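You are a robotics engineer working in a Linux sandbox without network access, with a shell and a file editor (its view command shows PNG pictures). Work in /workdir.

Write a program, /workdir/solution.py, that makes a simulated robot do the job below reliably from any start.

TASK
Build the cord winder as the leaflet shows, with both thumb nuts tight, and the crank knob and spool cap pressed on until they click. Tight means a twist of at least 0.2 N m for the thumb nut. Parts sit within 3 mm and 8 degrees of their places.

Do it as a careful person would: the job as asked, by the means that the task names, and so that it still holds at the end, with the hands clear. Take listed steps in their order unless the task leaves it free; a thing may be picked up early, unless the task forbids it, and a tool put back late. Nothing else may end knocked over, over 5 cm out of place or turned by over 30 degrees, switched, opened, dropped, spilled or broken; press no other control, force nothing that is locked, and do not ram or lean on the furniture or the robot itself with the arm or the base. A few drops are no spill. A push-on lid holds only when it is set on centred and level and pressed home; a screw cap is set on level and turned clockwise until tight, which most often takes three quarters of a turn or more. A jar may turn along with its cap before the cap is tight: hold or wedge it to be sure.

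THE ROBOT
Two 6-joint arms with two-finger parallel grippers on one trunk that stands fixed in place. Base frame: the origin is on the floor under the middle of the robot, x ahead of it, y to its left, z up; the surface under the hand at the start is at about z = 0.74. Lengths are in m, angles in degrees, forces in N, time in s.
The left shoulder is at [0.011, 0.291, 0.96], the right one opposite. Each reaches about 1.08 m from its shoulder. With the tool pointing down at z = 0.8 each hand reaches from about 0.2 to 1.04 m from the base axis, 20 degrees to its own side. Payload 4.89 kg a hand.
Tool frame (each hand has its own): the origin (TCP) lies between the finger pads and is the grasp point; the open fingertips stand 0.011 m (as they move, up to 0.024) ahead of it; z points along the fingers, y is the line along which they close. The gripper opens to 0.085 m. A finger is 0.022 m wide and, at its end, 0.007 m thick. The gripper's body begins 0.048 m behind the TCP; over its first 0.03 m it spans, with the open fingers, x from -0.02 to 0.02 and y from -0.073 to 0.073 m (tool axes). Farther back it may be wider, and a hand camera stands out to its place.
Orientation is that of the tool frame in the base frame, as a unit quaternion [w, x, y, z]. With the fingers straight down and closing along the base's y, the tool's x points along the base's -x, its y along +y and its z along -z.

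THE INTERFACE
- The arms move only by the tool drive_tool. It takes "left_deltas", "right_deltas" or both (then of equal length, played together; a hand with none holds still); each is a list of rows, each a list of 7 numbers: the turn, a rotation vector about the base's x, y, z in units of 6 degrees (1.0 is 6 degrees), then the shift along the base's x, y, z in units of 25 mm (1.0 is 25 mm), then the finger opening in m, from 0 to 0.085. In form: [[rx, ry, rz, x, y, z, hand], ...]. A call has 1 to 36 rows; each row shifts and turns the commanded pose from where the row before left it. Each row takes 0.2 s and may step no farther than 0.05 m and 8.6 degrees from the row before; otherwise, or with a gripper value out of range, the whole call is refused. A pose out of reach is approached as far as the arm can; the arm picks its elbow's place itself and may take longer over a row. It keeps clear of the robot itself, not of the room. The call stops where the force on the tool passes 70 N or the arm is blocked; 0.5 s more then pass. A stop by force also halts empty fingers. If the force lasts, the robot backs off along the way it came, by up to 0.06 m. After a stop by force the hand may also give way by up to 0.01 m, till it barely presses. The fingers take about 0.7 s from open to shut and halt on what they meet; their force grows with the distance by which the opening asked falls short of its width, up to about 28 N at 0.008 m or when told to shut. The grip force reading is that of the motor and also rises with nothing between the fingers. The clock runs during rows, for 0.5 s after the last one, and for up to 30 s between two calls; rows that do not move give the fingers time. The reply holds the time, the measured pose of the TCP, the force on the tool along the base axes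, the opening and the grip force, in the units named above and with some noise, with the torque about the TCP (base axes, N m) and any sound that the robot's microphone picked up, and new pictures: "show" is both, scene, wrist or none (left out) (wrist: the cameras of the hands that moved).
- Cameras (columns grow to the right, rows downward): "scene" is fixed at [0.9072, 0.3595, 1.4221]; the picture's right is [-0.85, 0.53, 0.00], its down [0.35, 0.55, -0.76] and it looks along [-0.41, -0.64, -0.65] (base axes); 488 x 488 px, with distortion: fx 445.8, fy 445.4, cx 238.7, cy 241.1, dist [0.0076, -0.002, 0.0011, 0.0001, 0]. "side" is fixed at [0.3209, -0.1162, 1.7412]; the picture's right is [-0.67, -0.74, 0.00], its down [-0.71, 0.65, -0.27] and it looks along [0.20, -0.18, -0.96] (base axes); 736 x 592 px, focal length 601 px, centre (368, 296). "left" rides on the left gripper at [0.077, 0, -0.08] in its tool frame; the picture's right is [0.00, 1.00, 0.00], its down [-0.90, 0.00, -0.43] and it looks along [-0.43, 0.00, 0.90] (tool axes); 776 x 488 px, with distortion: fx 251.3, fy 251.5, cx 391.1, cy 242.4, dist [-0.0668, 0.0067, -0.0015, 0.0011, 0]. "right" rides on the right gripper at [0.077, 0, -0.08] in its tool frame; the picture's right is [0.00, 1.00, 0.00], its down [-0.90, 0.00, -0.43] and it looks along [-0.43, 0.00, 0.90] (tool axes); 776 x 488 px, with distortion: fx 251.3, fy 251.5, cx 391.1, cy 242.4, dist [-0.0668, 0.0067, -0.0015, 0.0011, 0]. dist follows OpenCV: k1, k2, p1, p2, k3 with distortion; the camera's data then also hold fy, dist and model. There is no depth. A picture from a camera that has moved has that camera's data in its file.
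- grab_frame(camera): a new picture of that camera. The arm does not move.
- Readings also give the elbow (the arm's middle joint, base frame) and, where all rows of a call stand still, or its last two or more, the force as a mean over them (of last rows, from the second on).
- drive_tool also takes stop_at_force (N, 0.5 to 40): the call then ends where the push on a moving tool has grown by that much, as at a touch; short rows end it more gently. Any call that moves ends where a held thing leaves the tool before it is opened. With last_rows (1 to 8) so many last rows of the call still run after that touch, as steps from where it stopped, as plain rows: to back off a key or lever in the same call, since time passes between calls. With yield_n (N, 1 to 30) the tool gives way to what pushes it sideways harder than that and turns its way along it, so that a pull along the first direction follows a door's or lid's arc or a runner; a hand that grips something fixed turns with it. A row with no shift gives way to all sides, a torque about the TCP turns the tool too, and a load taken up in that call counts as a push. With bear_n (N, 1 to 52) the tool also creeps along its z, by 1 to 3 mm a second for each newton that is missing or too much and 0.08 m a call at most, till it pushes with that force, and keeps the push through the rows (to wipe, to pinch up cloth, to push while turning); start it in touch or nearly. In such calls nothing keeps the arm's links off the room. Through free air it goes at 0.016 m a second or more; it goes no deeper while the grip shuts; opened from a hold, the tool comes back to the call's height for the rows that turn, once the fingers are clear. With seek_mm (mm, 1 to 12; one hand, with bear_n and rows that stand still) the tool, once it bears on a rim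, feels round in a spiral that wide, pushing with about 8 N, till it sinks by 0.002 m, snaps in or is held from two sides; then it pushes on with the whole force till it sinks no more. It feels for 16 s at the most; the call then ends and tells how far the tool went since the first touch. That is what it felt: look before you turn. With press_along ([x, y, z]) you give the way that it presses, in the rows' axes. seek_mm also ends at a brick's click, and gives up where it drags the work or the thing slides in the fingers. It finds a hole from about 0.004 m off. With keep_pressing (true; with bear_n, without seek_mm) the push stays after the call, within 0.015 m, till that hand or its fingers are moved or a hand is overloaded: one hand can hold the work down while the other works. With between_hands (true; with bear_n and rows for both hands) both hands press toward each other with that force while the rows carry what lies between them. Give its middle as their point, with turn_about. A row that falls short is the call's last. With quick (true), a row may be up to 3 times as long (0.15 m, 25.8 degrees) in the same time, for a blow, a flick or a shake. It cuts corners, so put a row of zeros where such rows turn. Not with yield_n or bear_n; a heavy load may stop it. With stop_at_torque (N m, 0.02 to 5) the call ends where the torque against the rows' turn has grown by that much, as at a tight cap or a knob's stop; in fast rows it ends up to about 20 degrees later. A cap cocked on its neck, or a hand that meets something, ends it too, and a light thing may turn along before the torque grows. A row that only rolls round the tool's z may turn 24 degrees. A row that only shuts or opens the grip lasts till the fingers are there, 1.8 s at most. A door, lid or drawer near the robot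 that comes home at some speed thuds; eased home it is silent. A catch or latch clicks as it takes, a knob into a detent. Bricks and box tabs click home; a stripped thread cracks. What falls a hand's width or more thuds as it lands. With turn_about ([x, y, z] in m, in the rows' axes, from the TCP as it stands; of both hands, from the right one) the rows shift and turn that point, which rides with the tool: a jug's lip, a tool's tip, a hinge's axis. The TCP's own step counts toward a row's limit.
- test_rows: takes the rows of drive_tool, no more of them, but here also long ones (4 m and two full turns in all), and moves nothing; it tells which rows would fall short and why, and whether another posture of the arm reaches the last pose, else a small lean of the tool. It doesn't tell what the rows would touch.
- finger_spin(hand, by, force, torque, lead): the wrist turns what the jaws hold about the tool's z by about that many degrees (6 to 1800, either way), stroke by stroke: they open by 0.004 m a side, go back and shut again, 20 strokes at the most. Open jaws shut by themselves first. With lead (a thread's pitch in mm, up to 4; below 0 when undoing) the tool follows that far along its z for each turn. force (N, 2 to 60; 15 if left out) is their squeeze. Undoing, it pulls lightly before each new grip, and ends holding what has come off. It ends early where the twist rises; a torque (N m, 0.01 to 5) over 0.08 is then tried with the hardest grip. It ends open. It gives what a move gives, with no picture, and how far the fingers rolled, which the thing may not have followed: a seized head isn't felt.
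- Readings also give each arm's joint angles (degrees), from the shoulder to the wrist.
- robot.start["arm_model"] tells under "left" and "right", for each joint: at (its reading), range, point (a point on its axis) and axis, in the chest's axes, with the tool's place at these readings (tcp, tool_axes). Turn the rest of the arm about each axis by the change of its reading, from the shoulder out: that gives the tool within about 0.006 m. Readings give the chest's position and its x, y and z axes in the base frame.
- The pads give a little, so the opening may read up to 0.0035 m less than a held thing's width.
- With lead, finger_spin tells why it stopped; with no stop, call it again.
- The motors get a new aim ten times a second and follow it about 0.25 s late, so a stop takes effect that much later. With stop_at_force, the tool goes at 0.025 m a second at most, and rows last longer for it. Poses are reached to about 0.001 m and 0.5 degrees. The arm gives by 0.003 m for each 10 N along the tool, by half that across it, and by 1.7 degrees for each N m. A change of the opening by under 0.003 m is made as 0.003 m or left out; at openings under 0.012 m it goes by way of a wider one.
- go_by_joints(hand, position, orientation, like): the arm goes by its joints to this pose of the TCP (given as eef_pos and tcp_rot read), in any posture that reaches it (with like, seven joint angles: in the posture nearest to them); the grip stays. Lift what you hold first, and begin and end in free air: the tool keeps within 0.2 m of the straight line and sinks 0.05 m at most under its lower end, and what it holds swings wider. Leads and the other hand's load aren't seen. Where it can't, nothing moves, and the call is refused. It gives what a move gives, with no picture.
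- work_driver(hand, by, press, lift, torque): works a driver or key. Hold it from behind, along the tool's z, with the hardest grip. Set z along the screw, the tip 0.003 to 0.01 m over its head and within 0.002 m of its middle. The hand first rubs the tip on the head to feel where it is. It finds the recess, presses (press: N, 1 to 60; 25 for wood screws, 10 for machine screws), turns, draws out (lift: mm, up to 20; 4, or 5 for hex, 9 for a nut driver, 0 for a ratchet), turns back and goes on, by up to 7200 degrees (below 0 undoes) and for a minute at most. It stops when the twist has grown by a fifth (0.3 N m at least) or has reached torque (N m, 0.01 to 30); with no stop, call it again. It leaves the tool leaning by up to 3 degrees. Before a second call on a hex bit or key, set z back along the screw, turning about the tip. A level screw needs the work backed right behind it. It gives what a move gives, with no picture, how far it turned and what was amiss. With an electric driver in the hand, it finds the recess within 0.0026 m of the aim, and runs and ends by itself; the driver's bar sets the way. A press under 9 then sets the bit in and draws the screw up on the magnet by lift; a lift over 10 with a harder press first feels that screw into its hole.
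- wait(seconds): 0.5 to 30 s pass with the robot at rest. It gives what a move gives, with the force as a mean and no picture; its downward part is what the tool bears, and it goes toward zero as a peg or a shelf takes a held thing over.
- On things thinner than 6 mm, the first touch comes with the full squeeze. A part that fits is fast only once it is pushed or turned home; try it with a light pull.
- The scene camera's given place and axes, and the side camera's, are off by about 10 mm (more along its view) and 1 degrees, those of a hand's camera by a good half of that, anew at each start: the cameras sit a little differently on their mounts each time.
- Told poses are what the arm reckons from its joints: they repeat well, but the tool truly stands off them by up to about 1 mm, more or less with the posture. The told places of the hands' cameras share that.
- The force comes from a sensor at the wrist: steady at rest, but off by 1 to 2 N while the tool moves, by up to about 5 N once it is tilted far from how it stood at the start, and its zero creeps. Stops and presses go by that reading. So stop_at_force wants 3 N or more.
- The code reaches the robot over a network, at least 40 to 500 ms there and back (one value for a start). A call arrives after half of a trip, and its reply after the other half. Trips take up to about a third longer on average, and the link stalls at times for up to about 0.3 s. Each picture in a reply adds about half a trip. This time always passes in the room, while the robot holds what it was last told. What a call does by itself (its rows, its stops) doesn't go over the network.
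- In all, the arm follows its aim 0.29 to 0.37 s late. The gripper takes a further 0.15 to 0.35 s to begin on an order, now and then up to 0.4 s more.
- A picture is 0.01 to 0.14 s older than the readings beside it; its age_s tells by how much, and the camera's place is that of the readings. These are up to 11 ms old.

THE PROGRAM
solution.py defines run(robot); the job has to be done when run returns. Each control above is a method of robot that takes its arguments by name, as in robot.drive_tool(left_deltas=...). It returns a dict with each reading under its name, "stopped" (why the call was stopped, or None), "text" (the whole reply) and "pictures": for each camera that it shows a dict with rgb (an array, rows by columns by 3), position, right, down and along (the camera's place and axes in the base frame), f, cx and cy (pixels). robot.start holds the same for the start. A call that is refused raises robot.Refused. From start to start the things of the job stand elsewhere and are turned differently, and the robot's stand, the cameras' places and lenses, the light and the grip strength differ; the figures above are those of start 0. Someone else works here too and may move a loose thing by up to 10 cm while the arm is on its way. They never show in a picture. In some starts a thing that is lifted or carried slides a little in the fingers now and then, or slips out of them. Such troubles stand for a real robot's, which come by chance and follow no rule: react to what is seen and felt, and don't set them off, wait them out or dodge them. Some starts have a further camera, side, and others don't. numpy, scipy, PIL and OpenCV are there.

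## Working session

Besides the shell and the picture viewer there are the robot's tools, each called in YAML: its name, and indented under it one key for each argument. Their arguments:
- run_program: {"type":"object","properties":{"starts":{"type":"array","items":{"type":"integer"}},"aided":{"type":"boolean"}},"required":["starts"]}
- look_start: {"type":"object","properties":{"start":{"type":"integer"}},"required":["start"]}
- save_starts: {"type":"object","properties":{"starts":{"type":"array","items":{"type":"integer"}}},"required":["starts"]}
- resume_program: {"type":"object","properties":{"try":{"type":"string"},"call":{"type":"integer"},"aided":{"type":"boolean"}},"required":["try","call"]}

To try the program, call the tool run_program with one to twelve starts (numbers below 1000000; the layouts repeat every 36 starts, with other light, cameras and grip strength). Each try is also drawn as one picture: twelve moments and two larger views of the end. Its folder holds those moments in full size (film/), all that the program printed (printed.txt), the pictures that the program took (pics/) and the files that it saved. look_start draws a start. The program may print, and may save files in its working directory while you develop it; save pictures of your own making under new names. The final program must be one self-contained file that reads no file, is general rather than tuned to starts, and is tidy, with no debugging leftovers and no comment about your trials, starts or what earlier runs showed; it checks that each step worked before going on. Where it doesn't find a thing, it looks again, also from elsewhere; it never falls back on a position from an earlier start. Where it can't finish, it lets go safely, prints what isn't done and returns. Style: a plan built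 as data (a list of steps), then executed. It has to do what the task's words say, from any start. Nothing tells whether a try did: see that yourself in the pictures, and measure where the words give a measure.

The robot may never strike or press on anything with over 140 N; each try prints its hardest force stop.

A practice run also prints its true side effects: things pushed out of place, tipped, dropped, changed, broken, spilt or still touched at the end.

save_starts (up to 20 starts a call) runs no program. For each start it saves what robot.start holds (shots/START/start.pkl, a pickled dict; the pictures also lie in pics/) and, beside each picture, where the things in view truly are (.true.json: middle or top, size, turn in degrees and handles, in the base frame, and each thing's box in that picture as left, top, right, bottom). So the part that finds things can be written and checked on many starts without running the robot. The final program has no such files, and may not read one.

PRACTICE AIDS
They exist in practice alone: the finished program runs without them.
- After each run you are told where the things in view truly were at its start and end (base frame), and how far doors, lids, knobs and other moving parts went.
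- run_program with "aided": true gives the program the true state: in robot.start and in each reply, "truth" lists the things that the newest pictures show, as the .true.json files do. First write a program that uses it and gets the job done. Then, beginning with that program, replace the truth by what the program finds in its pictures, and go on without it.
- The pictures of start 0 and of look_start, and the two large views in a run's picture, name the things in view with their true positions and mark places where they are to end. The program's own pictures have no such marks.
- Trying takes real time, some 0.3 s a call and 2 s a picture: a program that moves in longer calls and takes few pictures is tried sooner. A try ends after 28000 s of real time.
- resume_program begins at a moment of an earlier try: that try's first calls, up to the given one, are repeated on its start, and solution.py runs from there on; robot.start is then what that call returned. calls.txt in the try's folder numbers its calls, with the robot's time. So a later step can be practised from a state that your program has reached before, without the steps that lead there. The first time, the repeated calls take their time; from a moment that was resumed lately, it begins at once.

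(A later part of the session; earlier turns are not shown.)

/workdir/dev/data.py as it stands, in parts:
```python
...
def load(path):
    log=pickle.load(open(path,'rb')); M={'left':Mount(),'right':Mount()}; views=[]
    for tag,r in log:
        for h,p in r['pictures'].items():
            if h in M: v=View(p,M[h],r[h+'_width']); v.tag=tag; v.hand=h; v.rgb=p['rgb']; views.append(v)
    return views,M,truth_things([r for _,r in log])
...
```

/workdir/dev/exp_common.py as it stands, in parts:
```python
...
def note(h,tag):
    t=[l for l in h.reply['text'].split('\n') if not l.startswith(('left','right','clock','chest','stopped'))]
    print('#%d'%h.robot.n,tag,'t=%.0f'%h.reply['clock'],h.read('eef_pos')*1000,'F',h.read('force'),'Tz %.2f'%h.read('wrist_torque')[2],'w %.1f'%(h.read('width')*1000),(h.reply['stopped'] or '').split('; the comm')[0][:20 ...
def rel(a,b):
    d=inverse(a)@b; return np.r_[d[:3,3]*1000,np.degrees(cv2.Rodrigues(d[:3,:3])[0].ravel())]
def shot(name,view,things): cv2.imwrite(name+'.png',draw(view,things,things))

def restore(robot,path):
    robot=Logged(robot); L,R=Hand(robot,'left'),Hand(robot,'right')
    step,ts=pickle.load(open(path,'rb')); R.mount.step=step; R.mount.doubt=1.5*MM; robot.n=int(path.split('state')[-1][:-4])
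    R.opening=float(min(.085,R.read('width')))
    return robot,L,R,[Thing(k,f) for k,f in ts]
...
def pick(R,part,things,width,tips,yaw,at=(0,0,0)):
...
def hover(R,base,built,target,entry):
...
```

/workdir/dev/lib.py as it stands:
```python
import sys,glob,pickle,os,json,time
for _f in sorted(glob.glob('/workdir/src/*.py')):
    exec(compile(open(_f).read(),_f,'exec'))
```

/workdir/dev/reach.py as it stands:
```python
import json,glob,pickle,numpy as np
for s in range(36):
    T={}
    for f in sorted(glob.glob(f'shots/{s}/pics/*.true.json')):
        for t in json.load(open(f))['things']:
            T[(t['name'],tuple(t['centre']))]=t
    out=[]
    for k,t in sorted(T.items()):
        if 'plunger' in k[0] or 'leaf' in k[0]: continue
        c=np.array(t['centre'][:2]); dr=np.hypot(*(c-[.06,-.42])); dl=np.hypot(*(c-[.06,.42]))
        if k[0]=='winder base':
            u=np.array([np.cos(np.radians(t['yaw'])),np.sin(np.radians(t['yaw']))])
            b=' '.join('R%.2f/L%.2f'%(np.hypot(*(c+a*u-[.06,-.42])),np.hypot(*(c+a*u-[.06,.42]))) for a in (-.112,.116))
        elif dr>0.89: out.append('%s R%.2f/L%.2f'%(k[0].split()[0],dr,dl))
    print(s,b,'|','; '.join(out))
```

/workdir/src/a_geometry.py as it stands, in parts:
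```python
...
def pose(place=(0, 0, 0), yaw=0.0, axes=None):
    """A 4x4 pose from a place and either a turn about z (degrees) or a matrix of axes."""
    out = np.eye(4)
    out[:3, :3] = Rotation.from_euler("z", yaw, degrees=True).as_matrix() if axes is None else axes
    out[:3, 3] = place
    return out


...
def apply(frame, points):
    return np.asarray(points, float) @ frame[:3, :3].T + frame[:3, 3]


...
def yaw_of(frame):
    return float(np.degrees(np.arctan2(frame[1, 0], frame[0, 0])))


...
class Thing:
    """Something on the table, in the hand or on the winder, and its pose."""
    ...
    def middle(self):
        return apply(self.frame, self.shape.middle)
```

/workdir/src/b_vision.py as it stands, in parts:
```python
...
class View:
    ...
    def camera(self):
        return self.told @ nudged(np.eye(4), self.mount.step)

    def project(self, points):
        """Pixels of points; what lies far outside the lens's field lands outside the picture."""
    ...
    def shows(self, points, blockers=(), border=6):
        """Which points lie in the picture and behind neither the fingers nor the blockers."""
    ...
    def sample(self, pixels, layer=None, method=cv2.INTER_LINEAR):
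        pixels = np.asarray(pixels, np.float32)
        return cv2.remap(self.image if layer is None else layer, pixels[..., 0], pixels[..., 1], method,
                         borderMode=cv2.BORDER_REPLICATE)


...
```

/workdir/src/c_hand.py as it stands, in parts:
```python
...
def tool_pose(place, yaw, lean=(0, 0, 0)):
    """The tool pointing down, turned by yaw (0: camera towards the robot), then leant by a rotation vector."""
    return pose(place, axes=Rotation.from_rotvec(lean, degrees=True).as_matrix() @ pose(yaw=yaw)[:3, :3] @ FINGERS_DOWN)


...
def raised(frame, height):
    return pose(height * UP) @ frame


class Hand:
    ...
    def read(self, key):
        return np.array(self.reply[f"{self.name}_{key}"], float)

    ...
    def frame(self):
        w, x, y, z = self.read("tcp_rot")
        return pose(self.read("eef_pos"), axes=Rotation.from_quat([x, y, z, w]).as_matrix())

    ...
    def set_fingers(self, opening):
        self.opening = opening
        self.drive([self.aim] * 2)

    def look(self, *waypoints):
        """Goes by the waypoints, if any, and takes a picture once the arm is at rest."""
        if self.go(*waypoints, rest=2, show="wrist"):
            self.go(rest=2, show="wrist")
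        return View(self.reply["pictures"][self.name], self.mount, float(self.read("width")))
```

View /tmp/a.png

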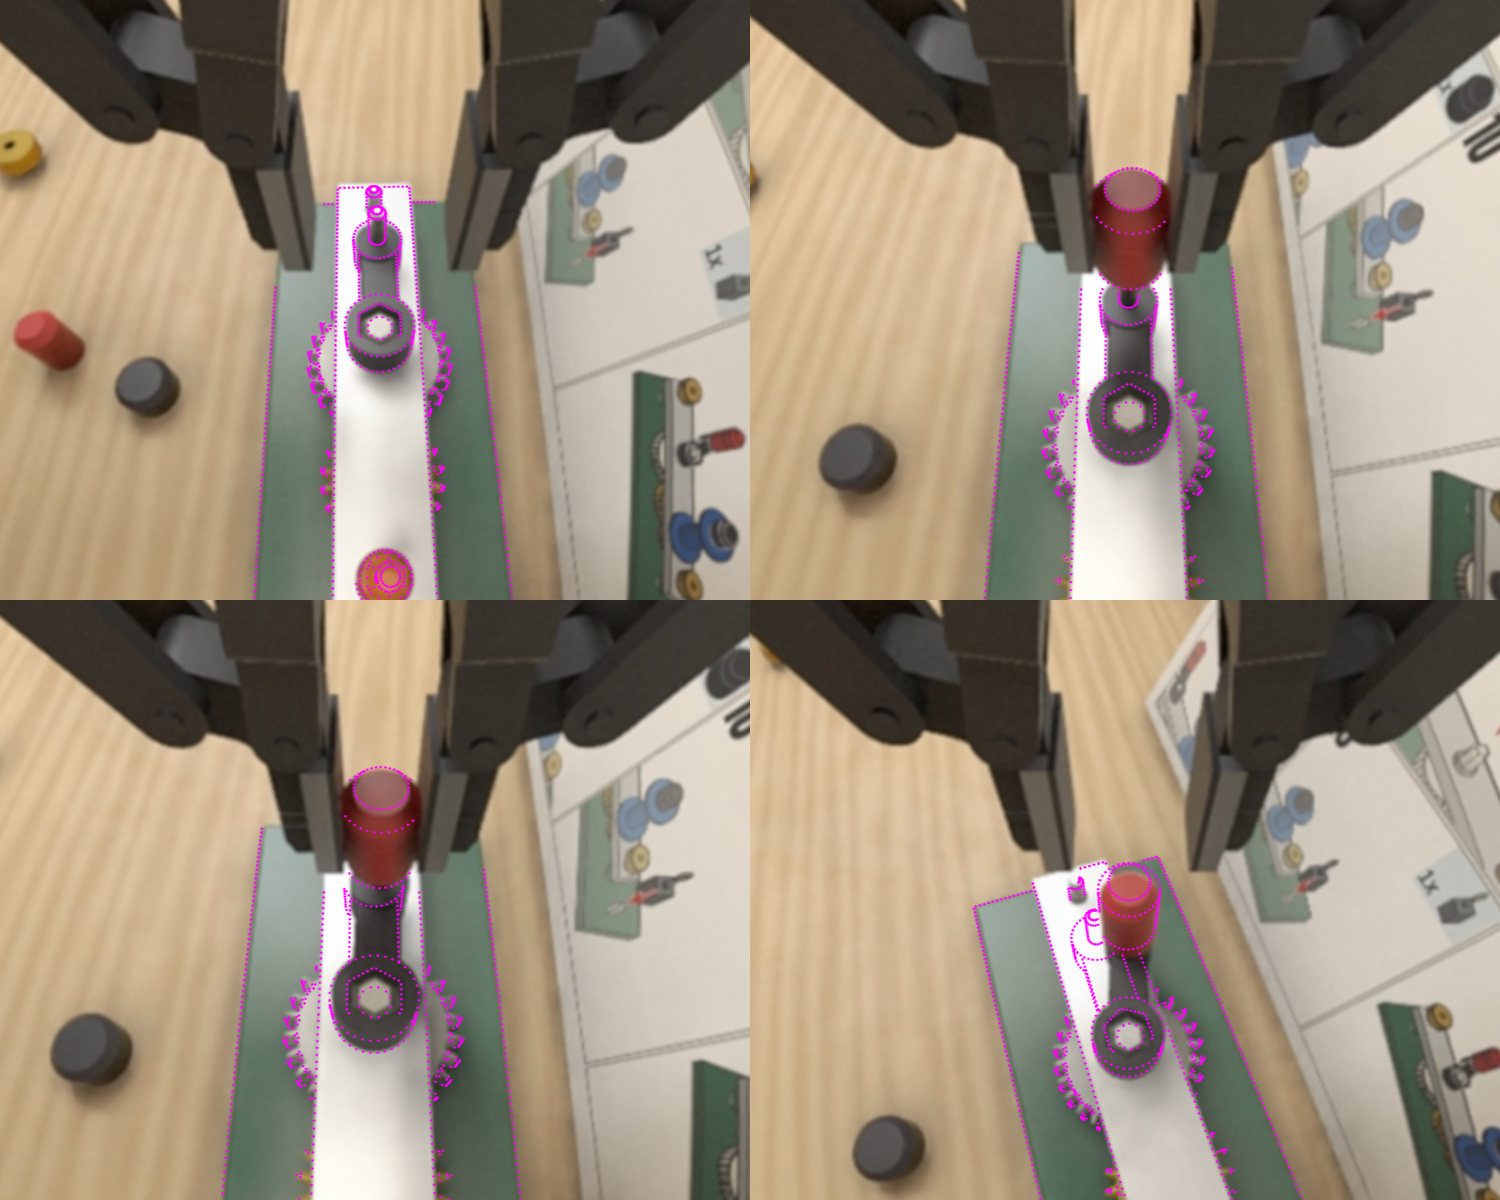

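```bash
cd /workdir; cat > dev/exp7.py <<'EOF'
exec(open('/workdir/dev/exp_common.py').read())
def run(robot):
    robot,L,R,things=restore(robot,'/workdir/runs/012_start0/state68.pkl'); get=lambda k:[t for t in things if t.kind==k][0]
    base=get('base'); built=[get(k) for k in ('base','large gear','idler gear','spindle gear','bridge','crank')]; by=yaw_of(base.frame)
    d=lambda:print('   depth',rel(base.frame@pose(seat),part.frame)[:3])
    part=get('crank knob'); seat=np.array((-83,0,52.8))*MM
    pick(R,part,things,18.6,7,0)
    def target():
        t=tool_pose((0,0,0),by+180); t[:3,3]=apply(base.frame,seat)-t[:3,:3]@R.hold[:3,3]; return t
    T=hover(R,base,built,target,16)
    R.go(raised(T,-4*MM),stride=0.002,stop_at_force=3); note(R,'in'); d()
    R.go(rest=4,bear_n=4); note(R,'bear'); d()
    for dx,dy in ((1,0),(0,1),(-1,0),(0,-1),(1.8,0),(0,1.8),(-1.8,0),(0,-1.8),(0,0)):
        t=pose(base.frame[:3,:3]@[dx*MM,dy*MM,0])@T; t[2,3]=R.aim[2,3]
        R.go(t,rest=3,bear_n=4); note(R,'probe %s %s'%(dx,dy)); d()
    for f in (10,15,20,25,30):
        R.go(rest=10,bear_n=f); note(R,'press %d'%f); d()
        if 'snap' in R.reply['text']: break
    R.load=None; R.set_fingers(0.029); note(R,'open')
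    up=R.aim.copy(); up[2,3]=0.87
    v=R.look(up); built.append(part); shot('after',v,built)
EOF
cp dev/exp7.py solution.py
```

```text
(no output)
```

resume_program:
  try: "012_start0"
  call: 68

```text
start 0: the program ran to its end; ended at 217 s after 25 calls; force stops 0; side effects: none; picture: runs/013_start0/film.png
truly, at the start (base frame, m): winder base middle [0.784, -0.299, 0.764], turned -89.0 degrees; large gear middle [0.496, -0.023, 0.758], turned -17.0 degrees; idler gear middle [0.676, -0.016, 0.745], turned -44.0 degrees; spindle gear middle [0.81, -0.112, 0.778], turned 169.0 degrees; gear bridge middle [0.53, -0.341, 0.745], turned 47.0 degrees; crank middle [0.689, -0.465, 0.755], turned 19.0 degrees; empty spool middle [0.543, -0.602, 0.76], turned -107.0 degrees; cord guide middle [0.541, -0.473, 0.766], turned -20.0 degrees; thumb nut middle [0.583, -0.121, 0.747], turned 88.0 degrees; thumb nut middle [0.642, 0.078, 0.747], turned -177.0 degrees; crank knob middle [0.64, -0.239, 0.754], turned 179.0 degrees; spool cap middle [0.685, -0.258, 0.747], turned 8.0 degrees; blue lock plunger middle [0.625, 0.295, 0.756], turned -108.0 degrees; yellow lock plunger middle [0.705, 0.29, 0.756], turned -75.0 degrees; green lock plunger middle [0.605, 0.365, 0.756], turned -84.0 degrees; white lock plunger middle [0.685, 0.365, 0.756], turned -80.0 degrees
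truly, at the end (base frame, m): winder base middle [0.784, -0.299, 0.764], turned -89.0 degrees; large gear middle [0.783, -0.252, 0.774], turned 91.0 degrees; idler gear middle [0.785, -0.299, 0.76], turned -134.0 degrees; spindle gear middle [0.785, -0.331, 0.793], turned 92.0 degrees; gear bridge middle [0.784, -0.282, 0.772], turned -89.0 degrees; crank middle [0.783, -0.235, 0.794], turned 91.0 degrees; empty spool middle [0.543, -0.602, 0.76], turned -107.0 degrees; cord guide middle [0.541, -0.473, 0.766], turned -20.0 degrees; thumb nut middle [0.583, -0.121, 0.747], turned 88.0 degrees; thumb nut middle [0.642, 0.078, 0.747], turned -177.0 degrees; crank knob middle [0.782, -0.215, 0.806], turned -96.0 degrees; spool cap middle [0.685, -0.258, 0.747], turned 8.0 degrees; leaflet middle [0.948, -0.263, 0.873], turned -91.0 degrees; green lock plunger middle [0.605, 0.365, 0.756], turned -84.0 degrees; nest plate middle [0.578, 0.555, 0.747], turned -92.0 degrees; plunger carton middle [0.995, 0.075, 0.782], turned -93.0 degrees
#73 shut t=175 [ 640.7 -239.6  770.6] F [-0.4 -0.8 -0.2] Tz -0.01 w 18.9  
hold [ 0.7 -0.2 30.6]
in hand [-0.6  0.  -0.1  0.2  1.2  0. ]
base [-0.  -0.1  0.   0.   0.   0. ]
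err [-0.1 -0.2  0.1 -0.   0.2  0.3]
#77 in t=184 [ 783.9 -216.8  837.9] F [-1.1 -0.5  1.4] Tz 0.02 w 18.9 stopped in row 6 (right hand): the force on the tool changed by as much as was asked 
   depth [-0.   0.6 14.3]
#78 bear t=186 [ 783.8 -216.9  837.8] F [-0.8  0.3  3.6] Tz 0.02 w 18.9  
   depth [-0.   0.5 14.2]
#79 probe 1 0 t=188 [ 783.  -217.6  837.9] F [-1.2  2.3  2.8] Tz 0.00 w 18.9  
   depth [ 0.6 -0.3 14.3]
#80 probe 0 1 t=190 [ 784.5 -217.2  837.9] F [-0.8  0.3  4.5] Tz -0.01 w 18.9  
   depth [ 0.3  1.2 14.3]
#81 probe -1 0 t=191 [ 782.9 -216.6  837.8] F [ 0.  -1.1  3.1] Tz -0.01 w 18.9  
   depth [-0.1 -0.5 14.2]
#82 probe 0 -1 t=193 [ 781.8 -216.5  837.7] F [-0.1 -0.5  3.8] Tz -0.02 w 18.9  
   depth [-0.5 -1.3 14.1]
#83 probe 1.8 0 t=195 [ 783.8 -218.1  837.7] F [-0.7  0.1  4.5] Tz -0.01 w 18.9  
   depth [ 1.   0.4 14.1]
#84 probe 0 1.8 t=196 [ 785.4 -217.7  838.1] F [-1.8  0.5  2.9] Tz -0.01 w 18.9  
   depth [ 0.6  2.  14.5]
#85 probe -1.8 0 t=198 [ 783.2 -215.1  838.2] F [ 0.  -0.8  4.4] Tz -0.01 w 18.9  
   depth [-1.6  0.  14.6]
#86 probe 0 -1.8 t=200 [ 782.1 -216.8  838.1] F [ 0.1 -0.3  2.4] Tz -0.01 w 18.9  
   depth [-0.  -1.3 14.5]
#87 probe 0 0 t=201 [ 782.  -216.9  838. ] F [0.4 0.  2.9] Tz 0.01 w 18.9  
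   depth [-0.1 -1.3 14.4]
#88 press 10 t=204 [ 783.4 -216.4  837.9] F [-0.1 -0.4  8.3] Tz 0.01 w 18.9  
   depth [-0.6  0.2 14.3]
#89 press 15 t=207 [ 783.5 -216.3  837.8] F [-0.2  0.8 13.9] Tz 0.01 w 18.9  
   depth [-0.8  0.3 14.2]
#90 press 20 t=210 [ 784.1 -217.2  835.5] F [-0.9 -2.2 19. ] Tz -0.01 w 18.9  
   depth [ 0.2  1.  11.9]
#91 press 25 t=213 [ 782.8 -216.9  819.4] F [-0.4 -0.2  0.3] Tz 0.00 w 18.9  heard: snap
   depth [-0.1 -0.5 -4.2]
#92 open t=215 [ 782.9 -217.   819.7] F [-0.2 -0.5  0.2] Tz 0.00 w 28.7
```

```bash
cd /workdir
cat > dev/labelled.py <<'EOF'
exec(open('/workdir/dev/data.py').read())
LAB=pickle.load(open('/workdir/dev/labels.pkl','rb'))
def labelled(path):
    views,M,_=load(path); steps,ts=LAB[path]
    for h in M: M[h].step=steps[h]; M[h].doubt=1.5*MM
    return [v for v in views if v.tag=='survey'],[Thing(k,f) for k,f in ts],M
def silhouette(view,thing):
    m=np.zeros(view.image.shape[:2],np.uint8)
    for s in thing.shape.solids:
        px=view.project(apply(thing.frame,s.reshape(-1,3)))
        cv2.fillConvexPoly(m,cv2.convexHull(np.round(px*8).astype(np.int32)),1,shift=3)
    return m
EOF
cat > dev/t_col.py <<'EOF'
exec(open('/workdir/dev/labelled.py').read())
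import collections
D=collections.defaultdict(list); tabs=[]
rng=np.random.default_rng(0)
for path in LAB:
    views,things,M=labelled(path)
    g=np.stack(np.meshgrid(np.arange(.42,.85,.01),np.arange(-.7,.15,.01),[TABLE]),-1).reshape(-1,3)
    row=[]
    for v in views:
        L=np.log(v.image+4); ok=v.shows(g); cam=v.camera[:3,3]; ok&=np.linalg.norm(g[:,:2]-cam[:2],axis=1)<.45
        s=v.sample(v.project(g[ok])[None],L)[0]; tab=np.median(s,0); row.append(np.exp(tab).round())
        D['table'].append(s[rng.choice(len(s),60)]-tab)
        for t in things:
            if not v.shows(t.middle[None],[o for o in things if o is not t],20)[0] or np.linalg.norm(t.middle[:2]-cam[:2])>.4: continue
            m=cv2.erode(silhouette(v,t),np.ones((3,3)))>0
            if m.sum()>5: s=L[m]; D[t.kind].append(s[rng.choice(len(s),30)]-tab)
    print(path.split('/')[-2],row[0],row[3],row[5],row[9])
W=np.array([[1/3,1/3,1/3],[1,-1,0],[0,1,-1]]).T
tiles=[]
for k,v in D.items():
    f=np.vstack(v)@W; print('%-13s'%k,*[np.percentile(f[:,i],[5,25,50,75,95]).round(2) for i in range(3)])
    im=np.full((300,600,3),255,np.uint8); cv2.putText(im,k,(5,15),0,.5,(0,0,0))
    cv2.line(im,(120,0),(120,300),(200,200,200)); cv2.line(im,(0,190),(600,190),(200,200,200)); cv2.line(im,(500,0),(500,300),(200,200,200))
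    for l,u,w in f:
        cv2.circle(im,(int(120+u*110),int(190-w*110)),0,(200,0,0)); cv2.circle(im,(int(500+l*90),int(190-w*110)),0,(0,0,200))
    tiles.append(im)
tiles+=[tiles[0]*0]*(15-len(tiles))
cv2.imwrite('/tmp/a.png',np.vstack([np.hstack(tiles[i:i+3]) for i in range(0,15,3)]))
EOF
python dev/t_col.py
```

```text
005_start1 [182. 154. 110.] [170. 137.  94.] [159. 127.  90.] [175. 141.  96.]
005_start14 [163. 135.  95.] [162. 127.  84.] [158. 126.  89.] [170. 135.  90.]
005_start2 [158. 129.  87.] [156. 126.  85.] [155. 125.  86.] [159. 129.  88.]
005_start21 [197. 172. 130.] [217. 182. 132.] [210. 178. 134.] [232. 194. 141.]
005_start24 [156. 119.  81.] [163. 122.  82.] [154. 115.  80.] [157. 117.  79.]
005_start25 [164. 131.  93.] [161. 126.  90.] [155. 121.  89.] [167. 131.  93.]
005_start26 [172. 131.  83.] [145. 113.  77.] [162. 128.  87.] [162. 127.  86.]
005_start28 [189. 150. 104.] [152. 121.  83.] [168. 137.  98.] [160. 128.  89.]
005_start32 [146. 119.  86.] [183. 145. 103.] [150. 117.  86.] [173. 137.  98.]
005_start33 [189. 143.  94.] [166. 129.  89.] [172. 135.  95.] [167. 131.  90.]
005_start6 [164. 130.  87.] [174. 134.  88.] [167. 128.  88.] [165. 126.  83.]
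005_start9 [224. 181. 123.] [204. 164. 113.] [223. 186. 136.] [210. 172. 122.]
table         [-0.49 -0.09 -0.    0.07  0.17] [-0.39 -0.02 -0.    0.01  0.04] [-0.17 -0.03 -0.    0.02  0.06]
idler gear    [-1.04 -0.4  -0.16 -0.05  0.13] [-0.06  0.    0.02  0.05  0.13] [0.33 0.64 0.85 1.1  1.47]
spindle gear  [-1.21 -0.91 -0.72 -0.53 -0.23] [0.27 0.42 0.5  0.55 0.62] [0.15 0.37 0.55 0.74 1.03]
thumb nut     [-1.06 -0.64 -0.43 -0.17  0.25] [-0.06  0.06  0.1   0.13  0.23] [0.38 0.61 0.71 0.81 1.21]
base          [-0.9  -0.61 -0.5  -0.38 -0.11] [-0.57 -0.52 -0.47 -0.39 -0.17] [-0.2  -0.13 -0.11 -0.08  0.07]
large gear    [-0.36  0.05  0.23  0.32  0.42] [-0.19 -0.17 -0.16 -0.14 -0.09] [-0.3  -0.28 -0.26 -0.24 -0.16]
bridge        [-0.54  0.06  0.3   0.54  0.7 ] [-0.23 -0.2  -0.17 -0.14 -0.02] [-0.36 -0.32 -0.29 -0.26 -0.09]
crank         [-1.84 -1.38 -1.16 -0.92 -0.54] [-0.16 -0.11 -0.06 -0.    0.09] [-0.31 -0.26 -0.18 -0.08  0.13]
cord guide    [-0.99 -0.6  -0.39 -0.25 -0.05] [-0.19 -0.17 -0.13 -0.08  0.  ] [-0.33 -0.3  -0.26 -0.18 -0.04]
crank knob    [-1.36 -1.02 -0.76 -0.61 -0.31] [0.44 0.68 0.85 0.96 1.06] [-0.22 -0.14 -0.03  0.09  0.24]
spool cap     [-1.57 -1.2  -1.04 -0.89 -0.49] [-0.16 -0.13 -0.09 -0.01  0.08] [-0.32 -0.29 -0.23 -0.08  0.14]
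spool         [-1.4  -0.8  -0.46 -0.35 -0.14] [-0.79 -0.67 -0.59 -0.47 -0.32] [-0.98 -0.9  -0.87 -0.78 -0.67]
leaflet       [-1.59 -0.36  0.17  0.31  0.38] [-0.27 -0.16 -0.14 -0.12 -0.03] [-0.27 -0.25 -0.22 -0.19 -0.08]
```

View /tmp/a.png

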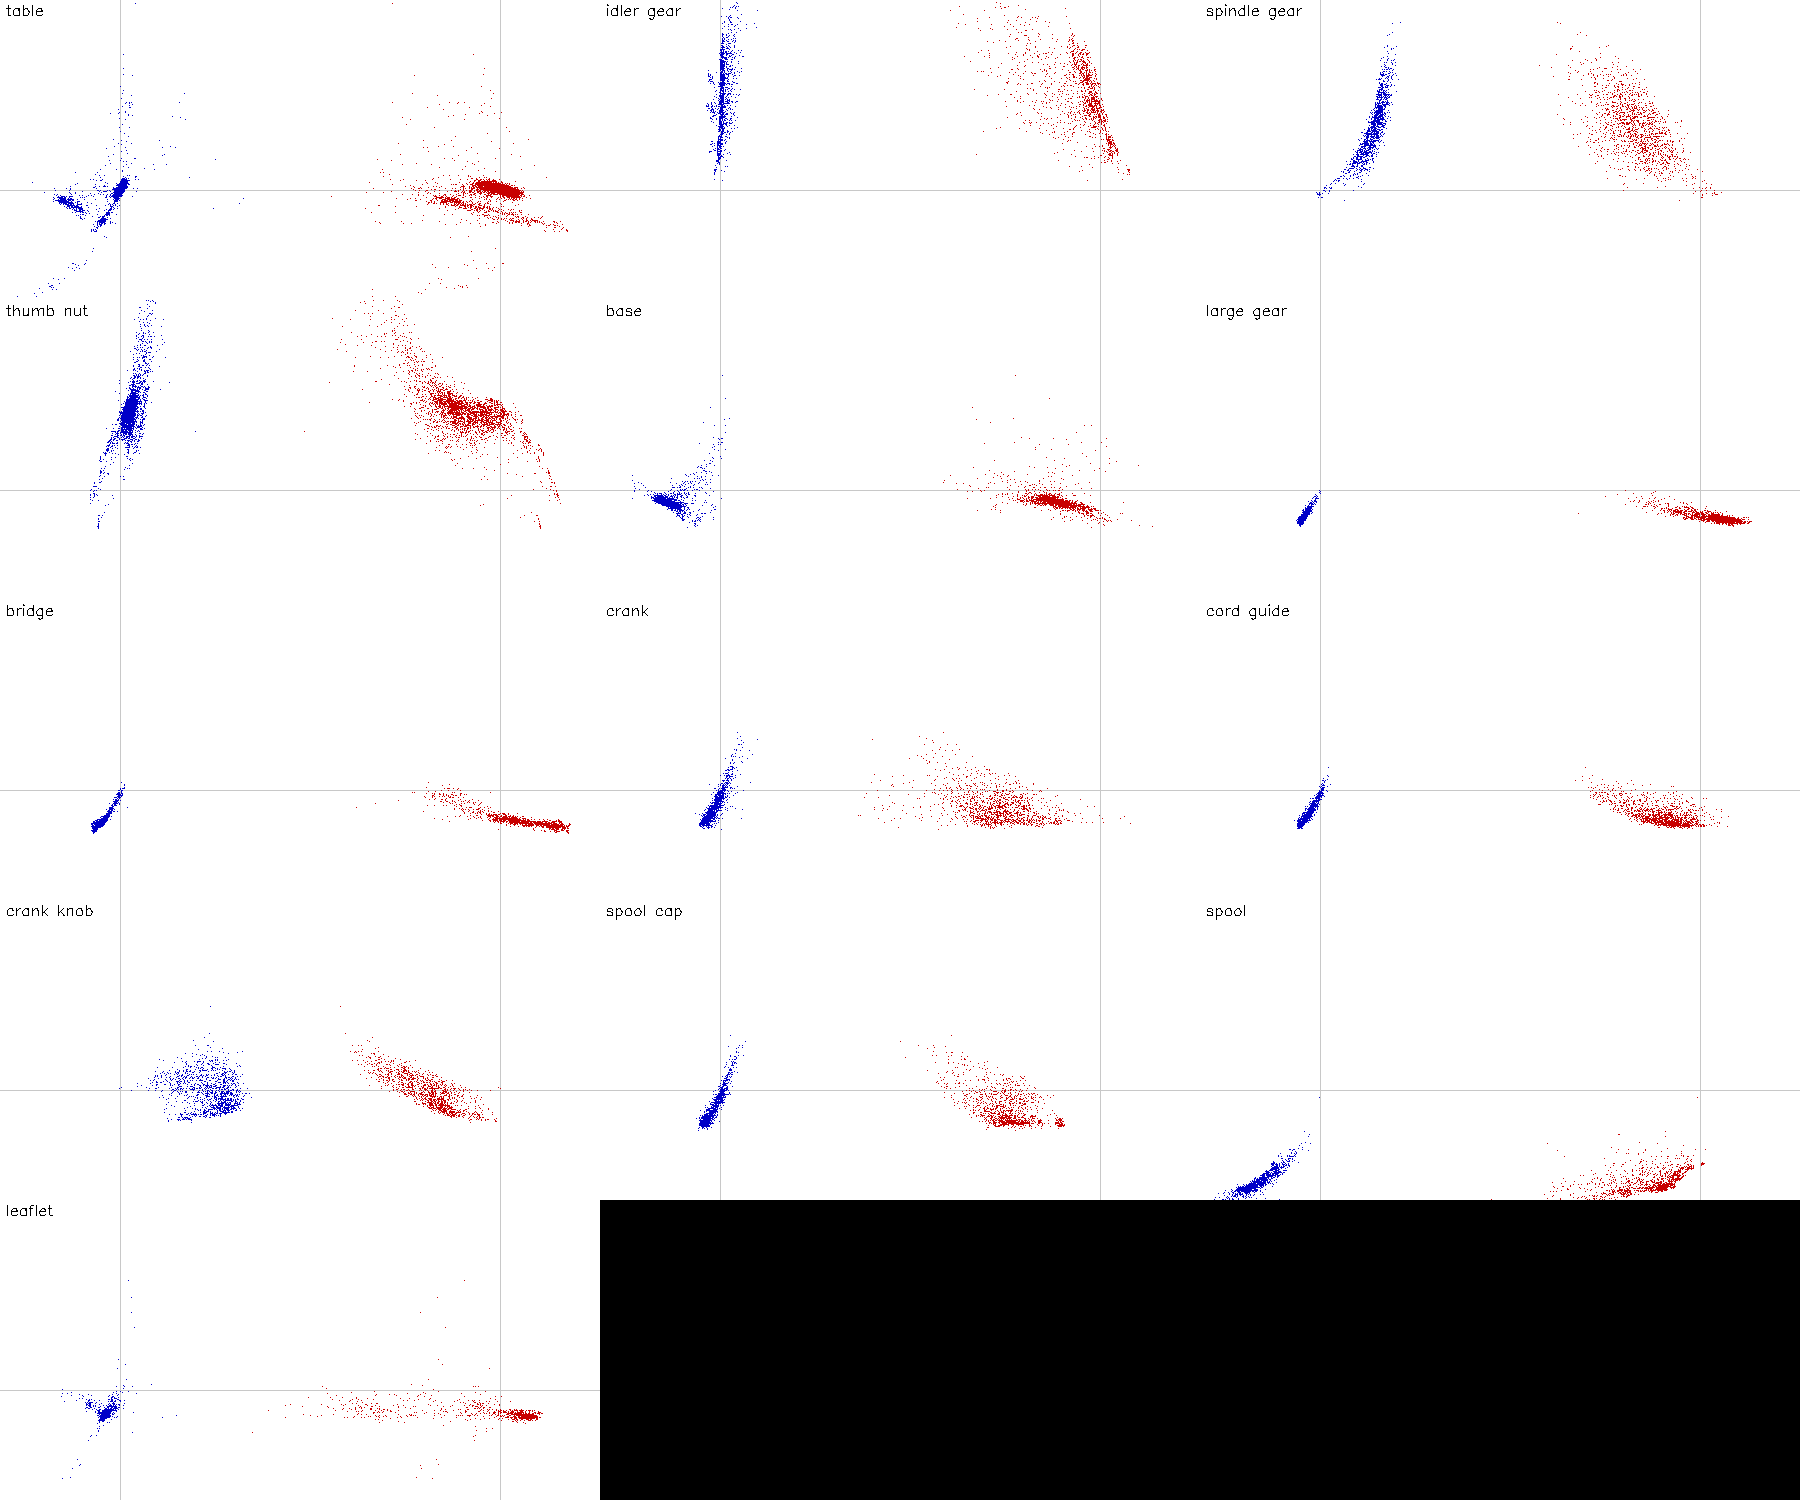

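```bash
cd /workdir; python dev/reach.py | cut -c1-230; python - <<'EOF'
import json,glob
for s in (2,):
    T={}
    for f in sorted(glob.glob(f'/workdir/shots/{s}/pics/*.true.json')):
        for t in json.load(open(f))['things']: T[(t['name'],tuple(t['centre']))]=t
    for k,t in T.items(): print(k,t['yaw'],t.get('size'))
EOF
```

```text
0 R0.76/L0.94 R0.73/L1.11 | 
1 R0.76/L1.08 R0.80/L0.92 | large R1.04/L1.00
2 R0.96/L0.94 R0.84/L1.01 | idler R1.06/L0.96; spindle R0.91/L0.78; thumb R1.07/L1.05
3 R0.84/L1.01 R0.77/L1.13 | spindle R0.96/L0.87; thumb R0.94/L0.95
4 R0.69/L1.05 R0.83/L0.98 | idler R1.05/L0.93; large R0.90/L0.79
5 R0.82/L0.98 R0.81/L1.15 | crank R0.89/L1.20; thumb R0.96/L0.89
6 R0.81/L0.87 R0.79/L1.05 | spindle R1.02/L0.99
7 R0.77/L0.91 R0.69/L1.04 | idler R0.99/L0.84
8 R0.62/L0.87 R0.63/L1.07 | large R0.92/L0.92
9 R0.61/L0.89 R0.55/L1.04 | 
10 R0.70/L0.82 R0.64/L0.98 | 
11 R0.77/L0.96 R0.67/L1.07 | 
12 R0.70/L0.83 R0.66/L1.00 | 
13 R0.76/L0.85 R0.70/L1.01 | thumb R1.00/L0.87
14 R0.74/L1.04 R0.52/L0.89 | spindle R0.92/L0.84; thumb R0.89/L0.77
15 R0.74/L0.96 R0.71/L1.13 | thumb R0.93/L0.86
16 R0.76/L0.89 R0.71/L1.05 | 
17 R0.73/L1.13 R0.71/L0.93 | idler R0.93/L0.79
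18 R0.81/L0.90 R0.75/L1.05 | thumb R0.98/L0.82; thumb R1.04/L0.94
19 R0.82/L0.97 R0.78/L1.13 | idler R0.89/L0.87; thumb R0.91/L1.03; thumb R1.01/L0.97
20 R0.68/L0.85 R0.63/L1.02 | large R0.94/L0.85
21 R0.79/L0.90 R0.73/L1.05 | crank R0.92/L1.27; spindle R1.03/L0.98; thumb R0.95/L0.81
22 R0.74/L0.88 R0.68/L1.04 | spool R0.91/L1.29; thumb R0.99/L0.93
23 R0.73/L0.90 R0.73/L1.09 | idler R0.92/L0.79; large R0.97/L0.93; thumb R1.00/L0.82
24 R0.78/L1.08 R0.83/L0.93 | crank R0.92/L1.32; large R0.96/L0.85; spool R0.91/L1.27; thumb R1.05/L0.93
25 R0.85/L0.97 R0.80/L1.11 | idler R0.97/L0.91; large R1.04/L1.06; spool R0.89/L1.11; thumb R1.08/L0.95
26 R0.49/L0.73 R0.38/L0.90 | 
27 R0.63/L1.07 R0.67/L0.90 | 
28 R0.56/L0.88 R0.78/L1.00 | idler R0.96/L0.95; large R0.91/L0.98; thumb R0.92/L0.80; thumb R1.03/L1.04
29 R0.74/L1.07 R0.76/L0.89 | idler R0.96/L0.85
30 R0.75/L0.88 R0.69/L1.04 | idler R0.99/L0.92
31 R0.80/L0.89 R0.75/L1.05 | large R0.91/L0.99; thumb R0.90/L0.78; thumb R0.93/L0.96
32 R0.79/L1.01 R0.77/L1.17 | empty R0.96/L1.41; thumb R0.99/L0.94
33 R0.45/L0.68 R0.65/L0.83 | thumb R0.95/L0.86
34 R0.78/L0.92 R0.80/L1.12 | cord R0.91/L1.22; idler R1.00/L0.85; large R0.91/L1.14
35 R0.77/L0.93 R0.72/L1.08 | large R0.93/L0.94
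('winder base', (0.889, -0.08, 0.764)) -101.0 [0.27, 0.09, 0.049]
('large gear', (0.742, -0.184, 0.758)) 141.0 [0.056, 0.055, 0.036]
('idler gear', (0.97, 0.125, 0.745)) -49.0 [0.044, 0.044, 0.01]
('spindle gear', (0.783, 0.139, 0.778)) -164.0 [0.028, 0.028, 0.076]
('gear bridge', (0.607, -0.332, 0.745)) -140.0 [0.216, 0.032, 0.01]
('crank', (0.806, -0.398, 0.755)) 2.0 [0.057, 0.024, 0.03]
('empty spool', (0.938, -0.307, 0.76)) 90.0 [0.046, 0.046, 0.04]
('cord guide', (0.834, -0.343, 0.766)) -37.0 [0.018, 0.024, 0.052]
('thumb nut', (1.034, 0.027, 0.747)) -166.0 [0.026, 0.026, 0.015]
('thumb nut', (0.73, -0.067, 0.747)) -164.0 [0.026, 0.026, 0.015]
('crank knob', (0.855, -0.493, 0.754)) 68.0 [0.019, 0.019, 0.028]
('spool cap', (0.683, -0.5, 0.747)) -96.0 [0.024, 0.024, 0.015]
('blue lock plunger', (0.775, 0.295, 0.756)) -108.0 [0.026, 0.02, 0.031]
('green lock plunger', (0.755, 0.365, 0.756)) -84.0 [0.026, 0.02, 0.031]
('yellow lock plunger', (0.855, 0.29, 0.756)) -75.0 [0.026, 0.02, 0.031]
```

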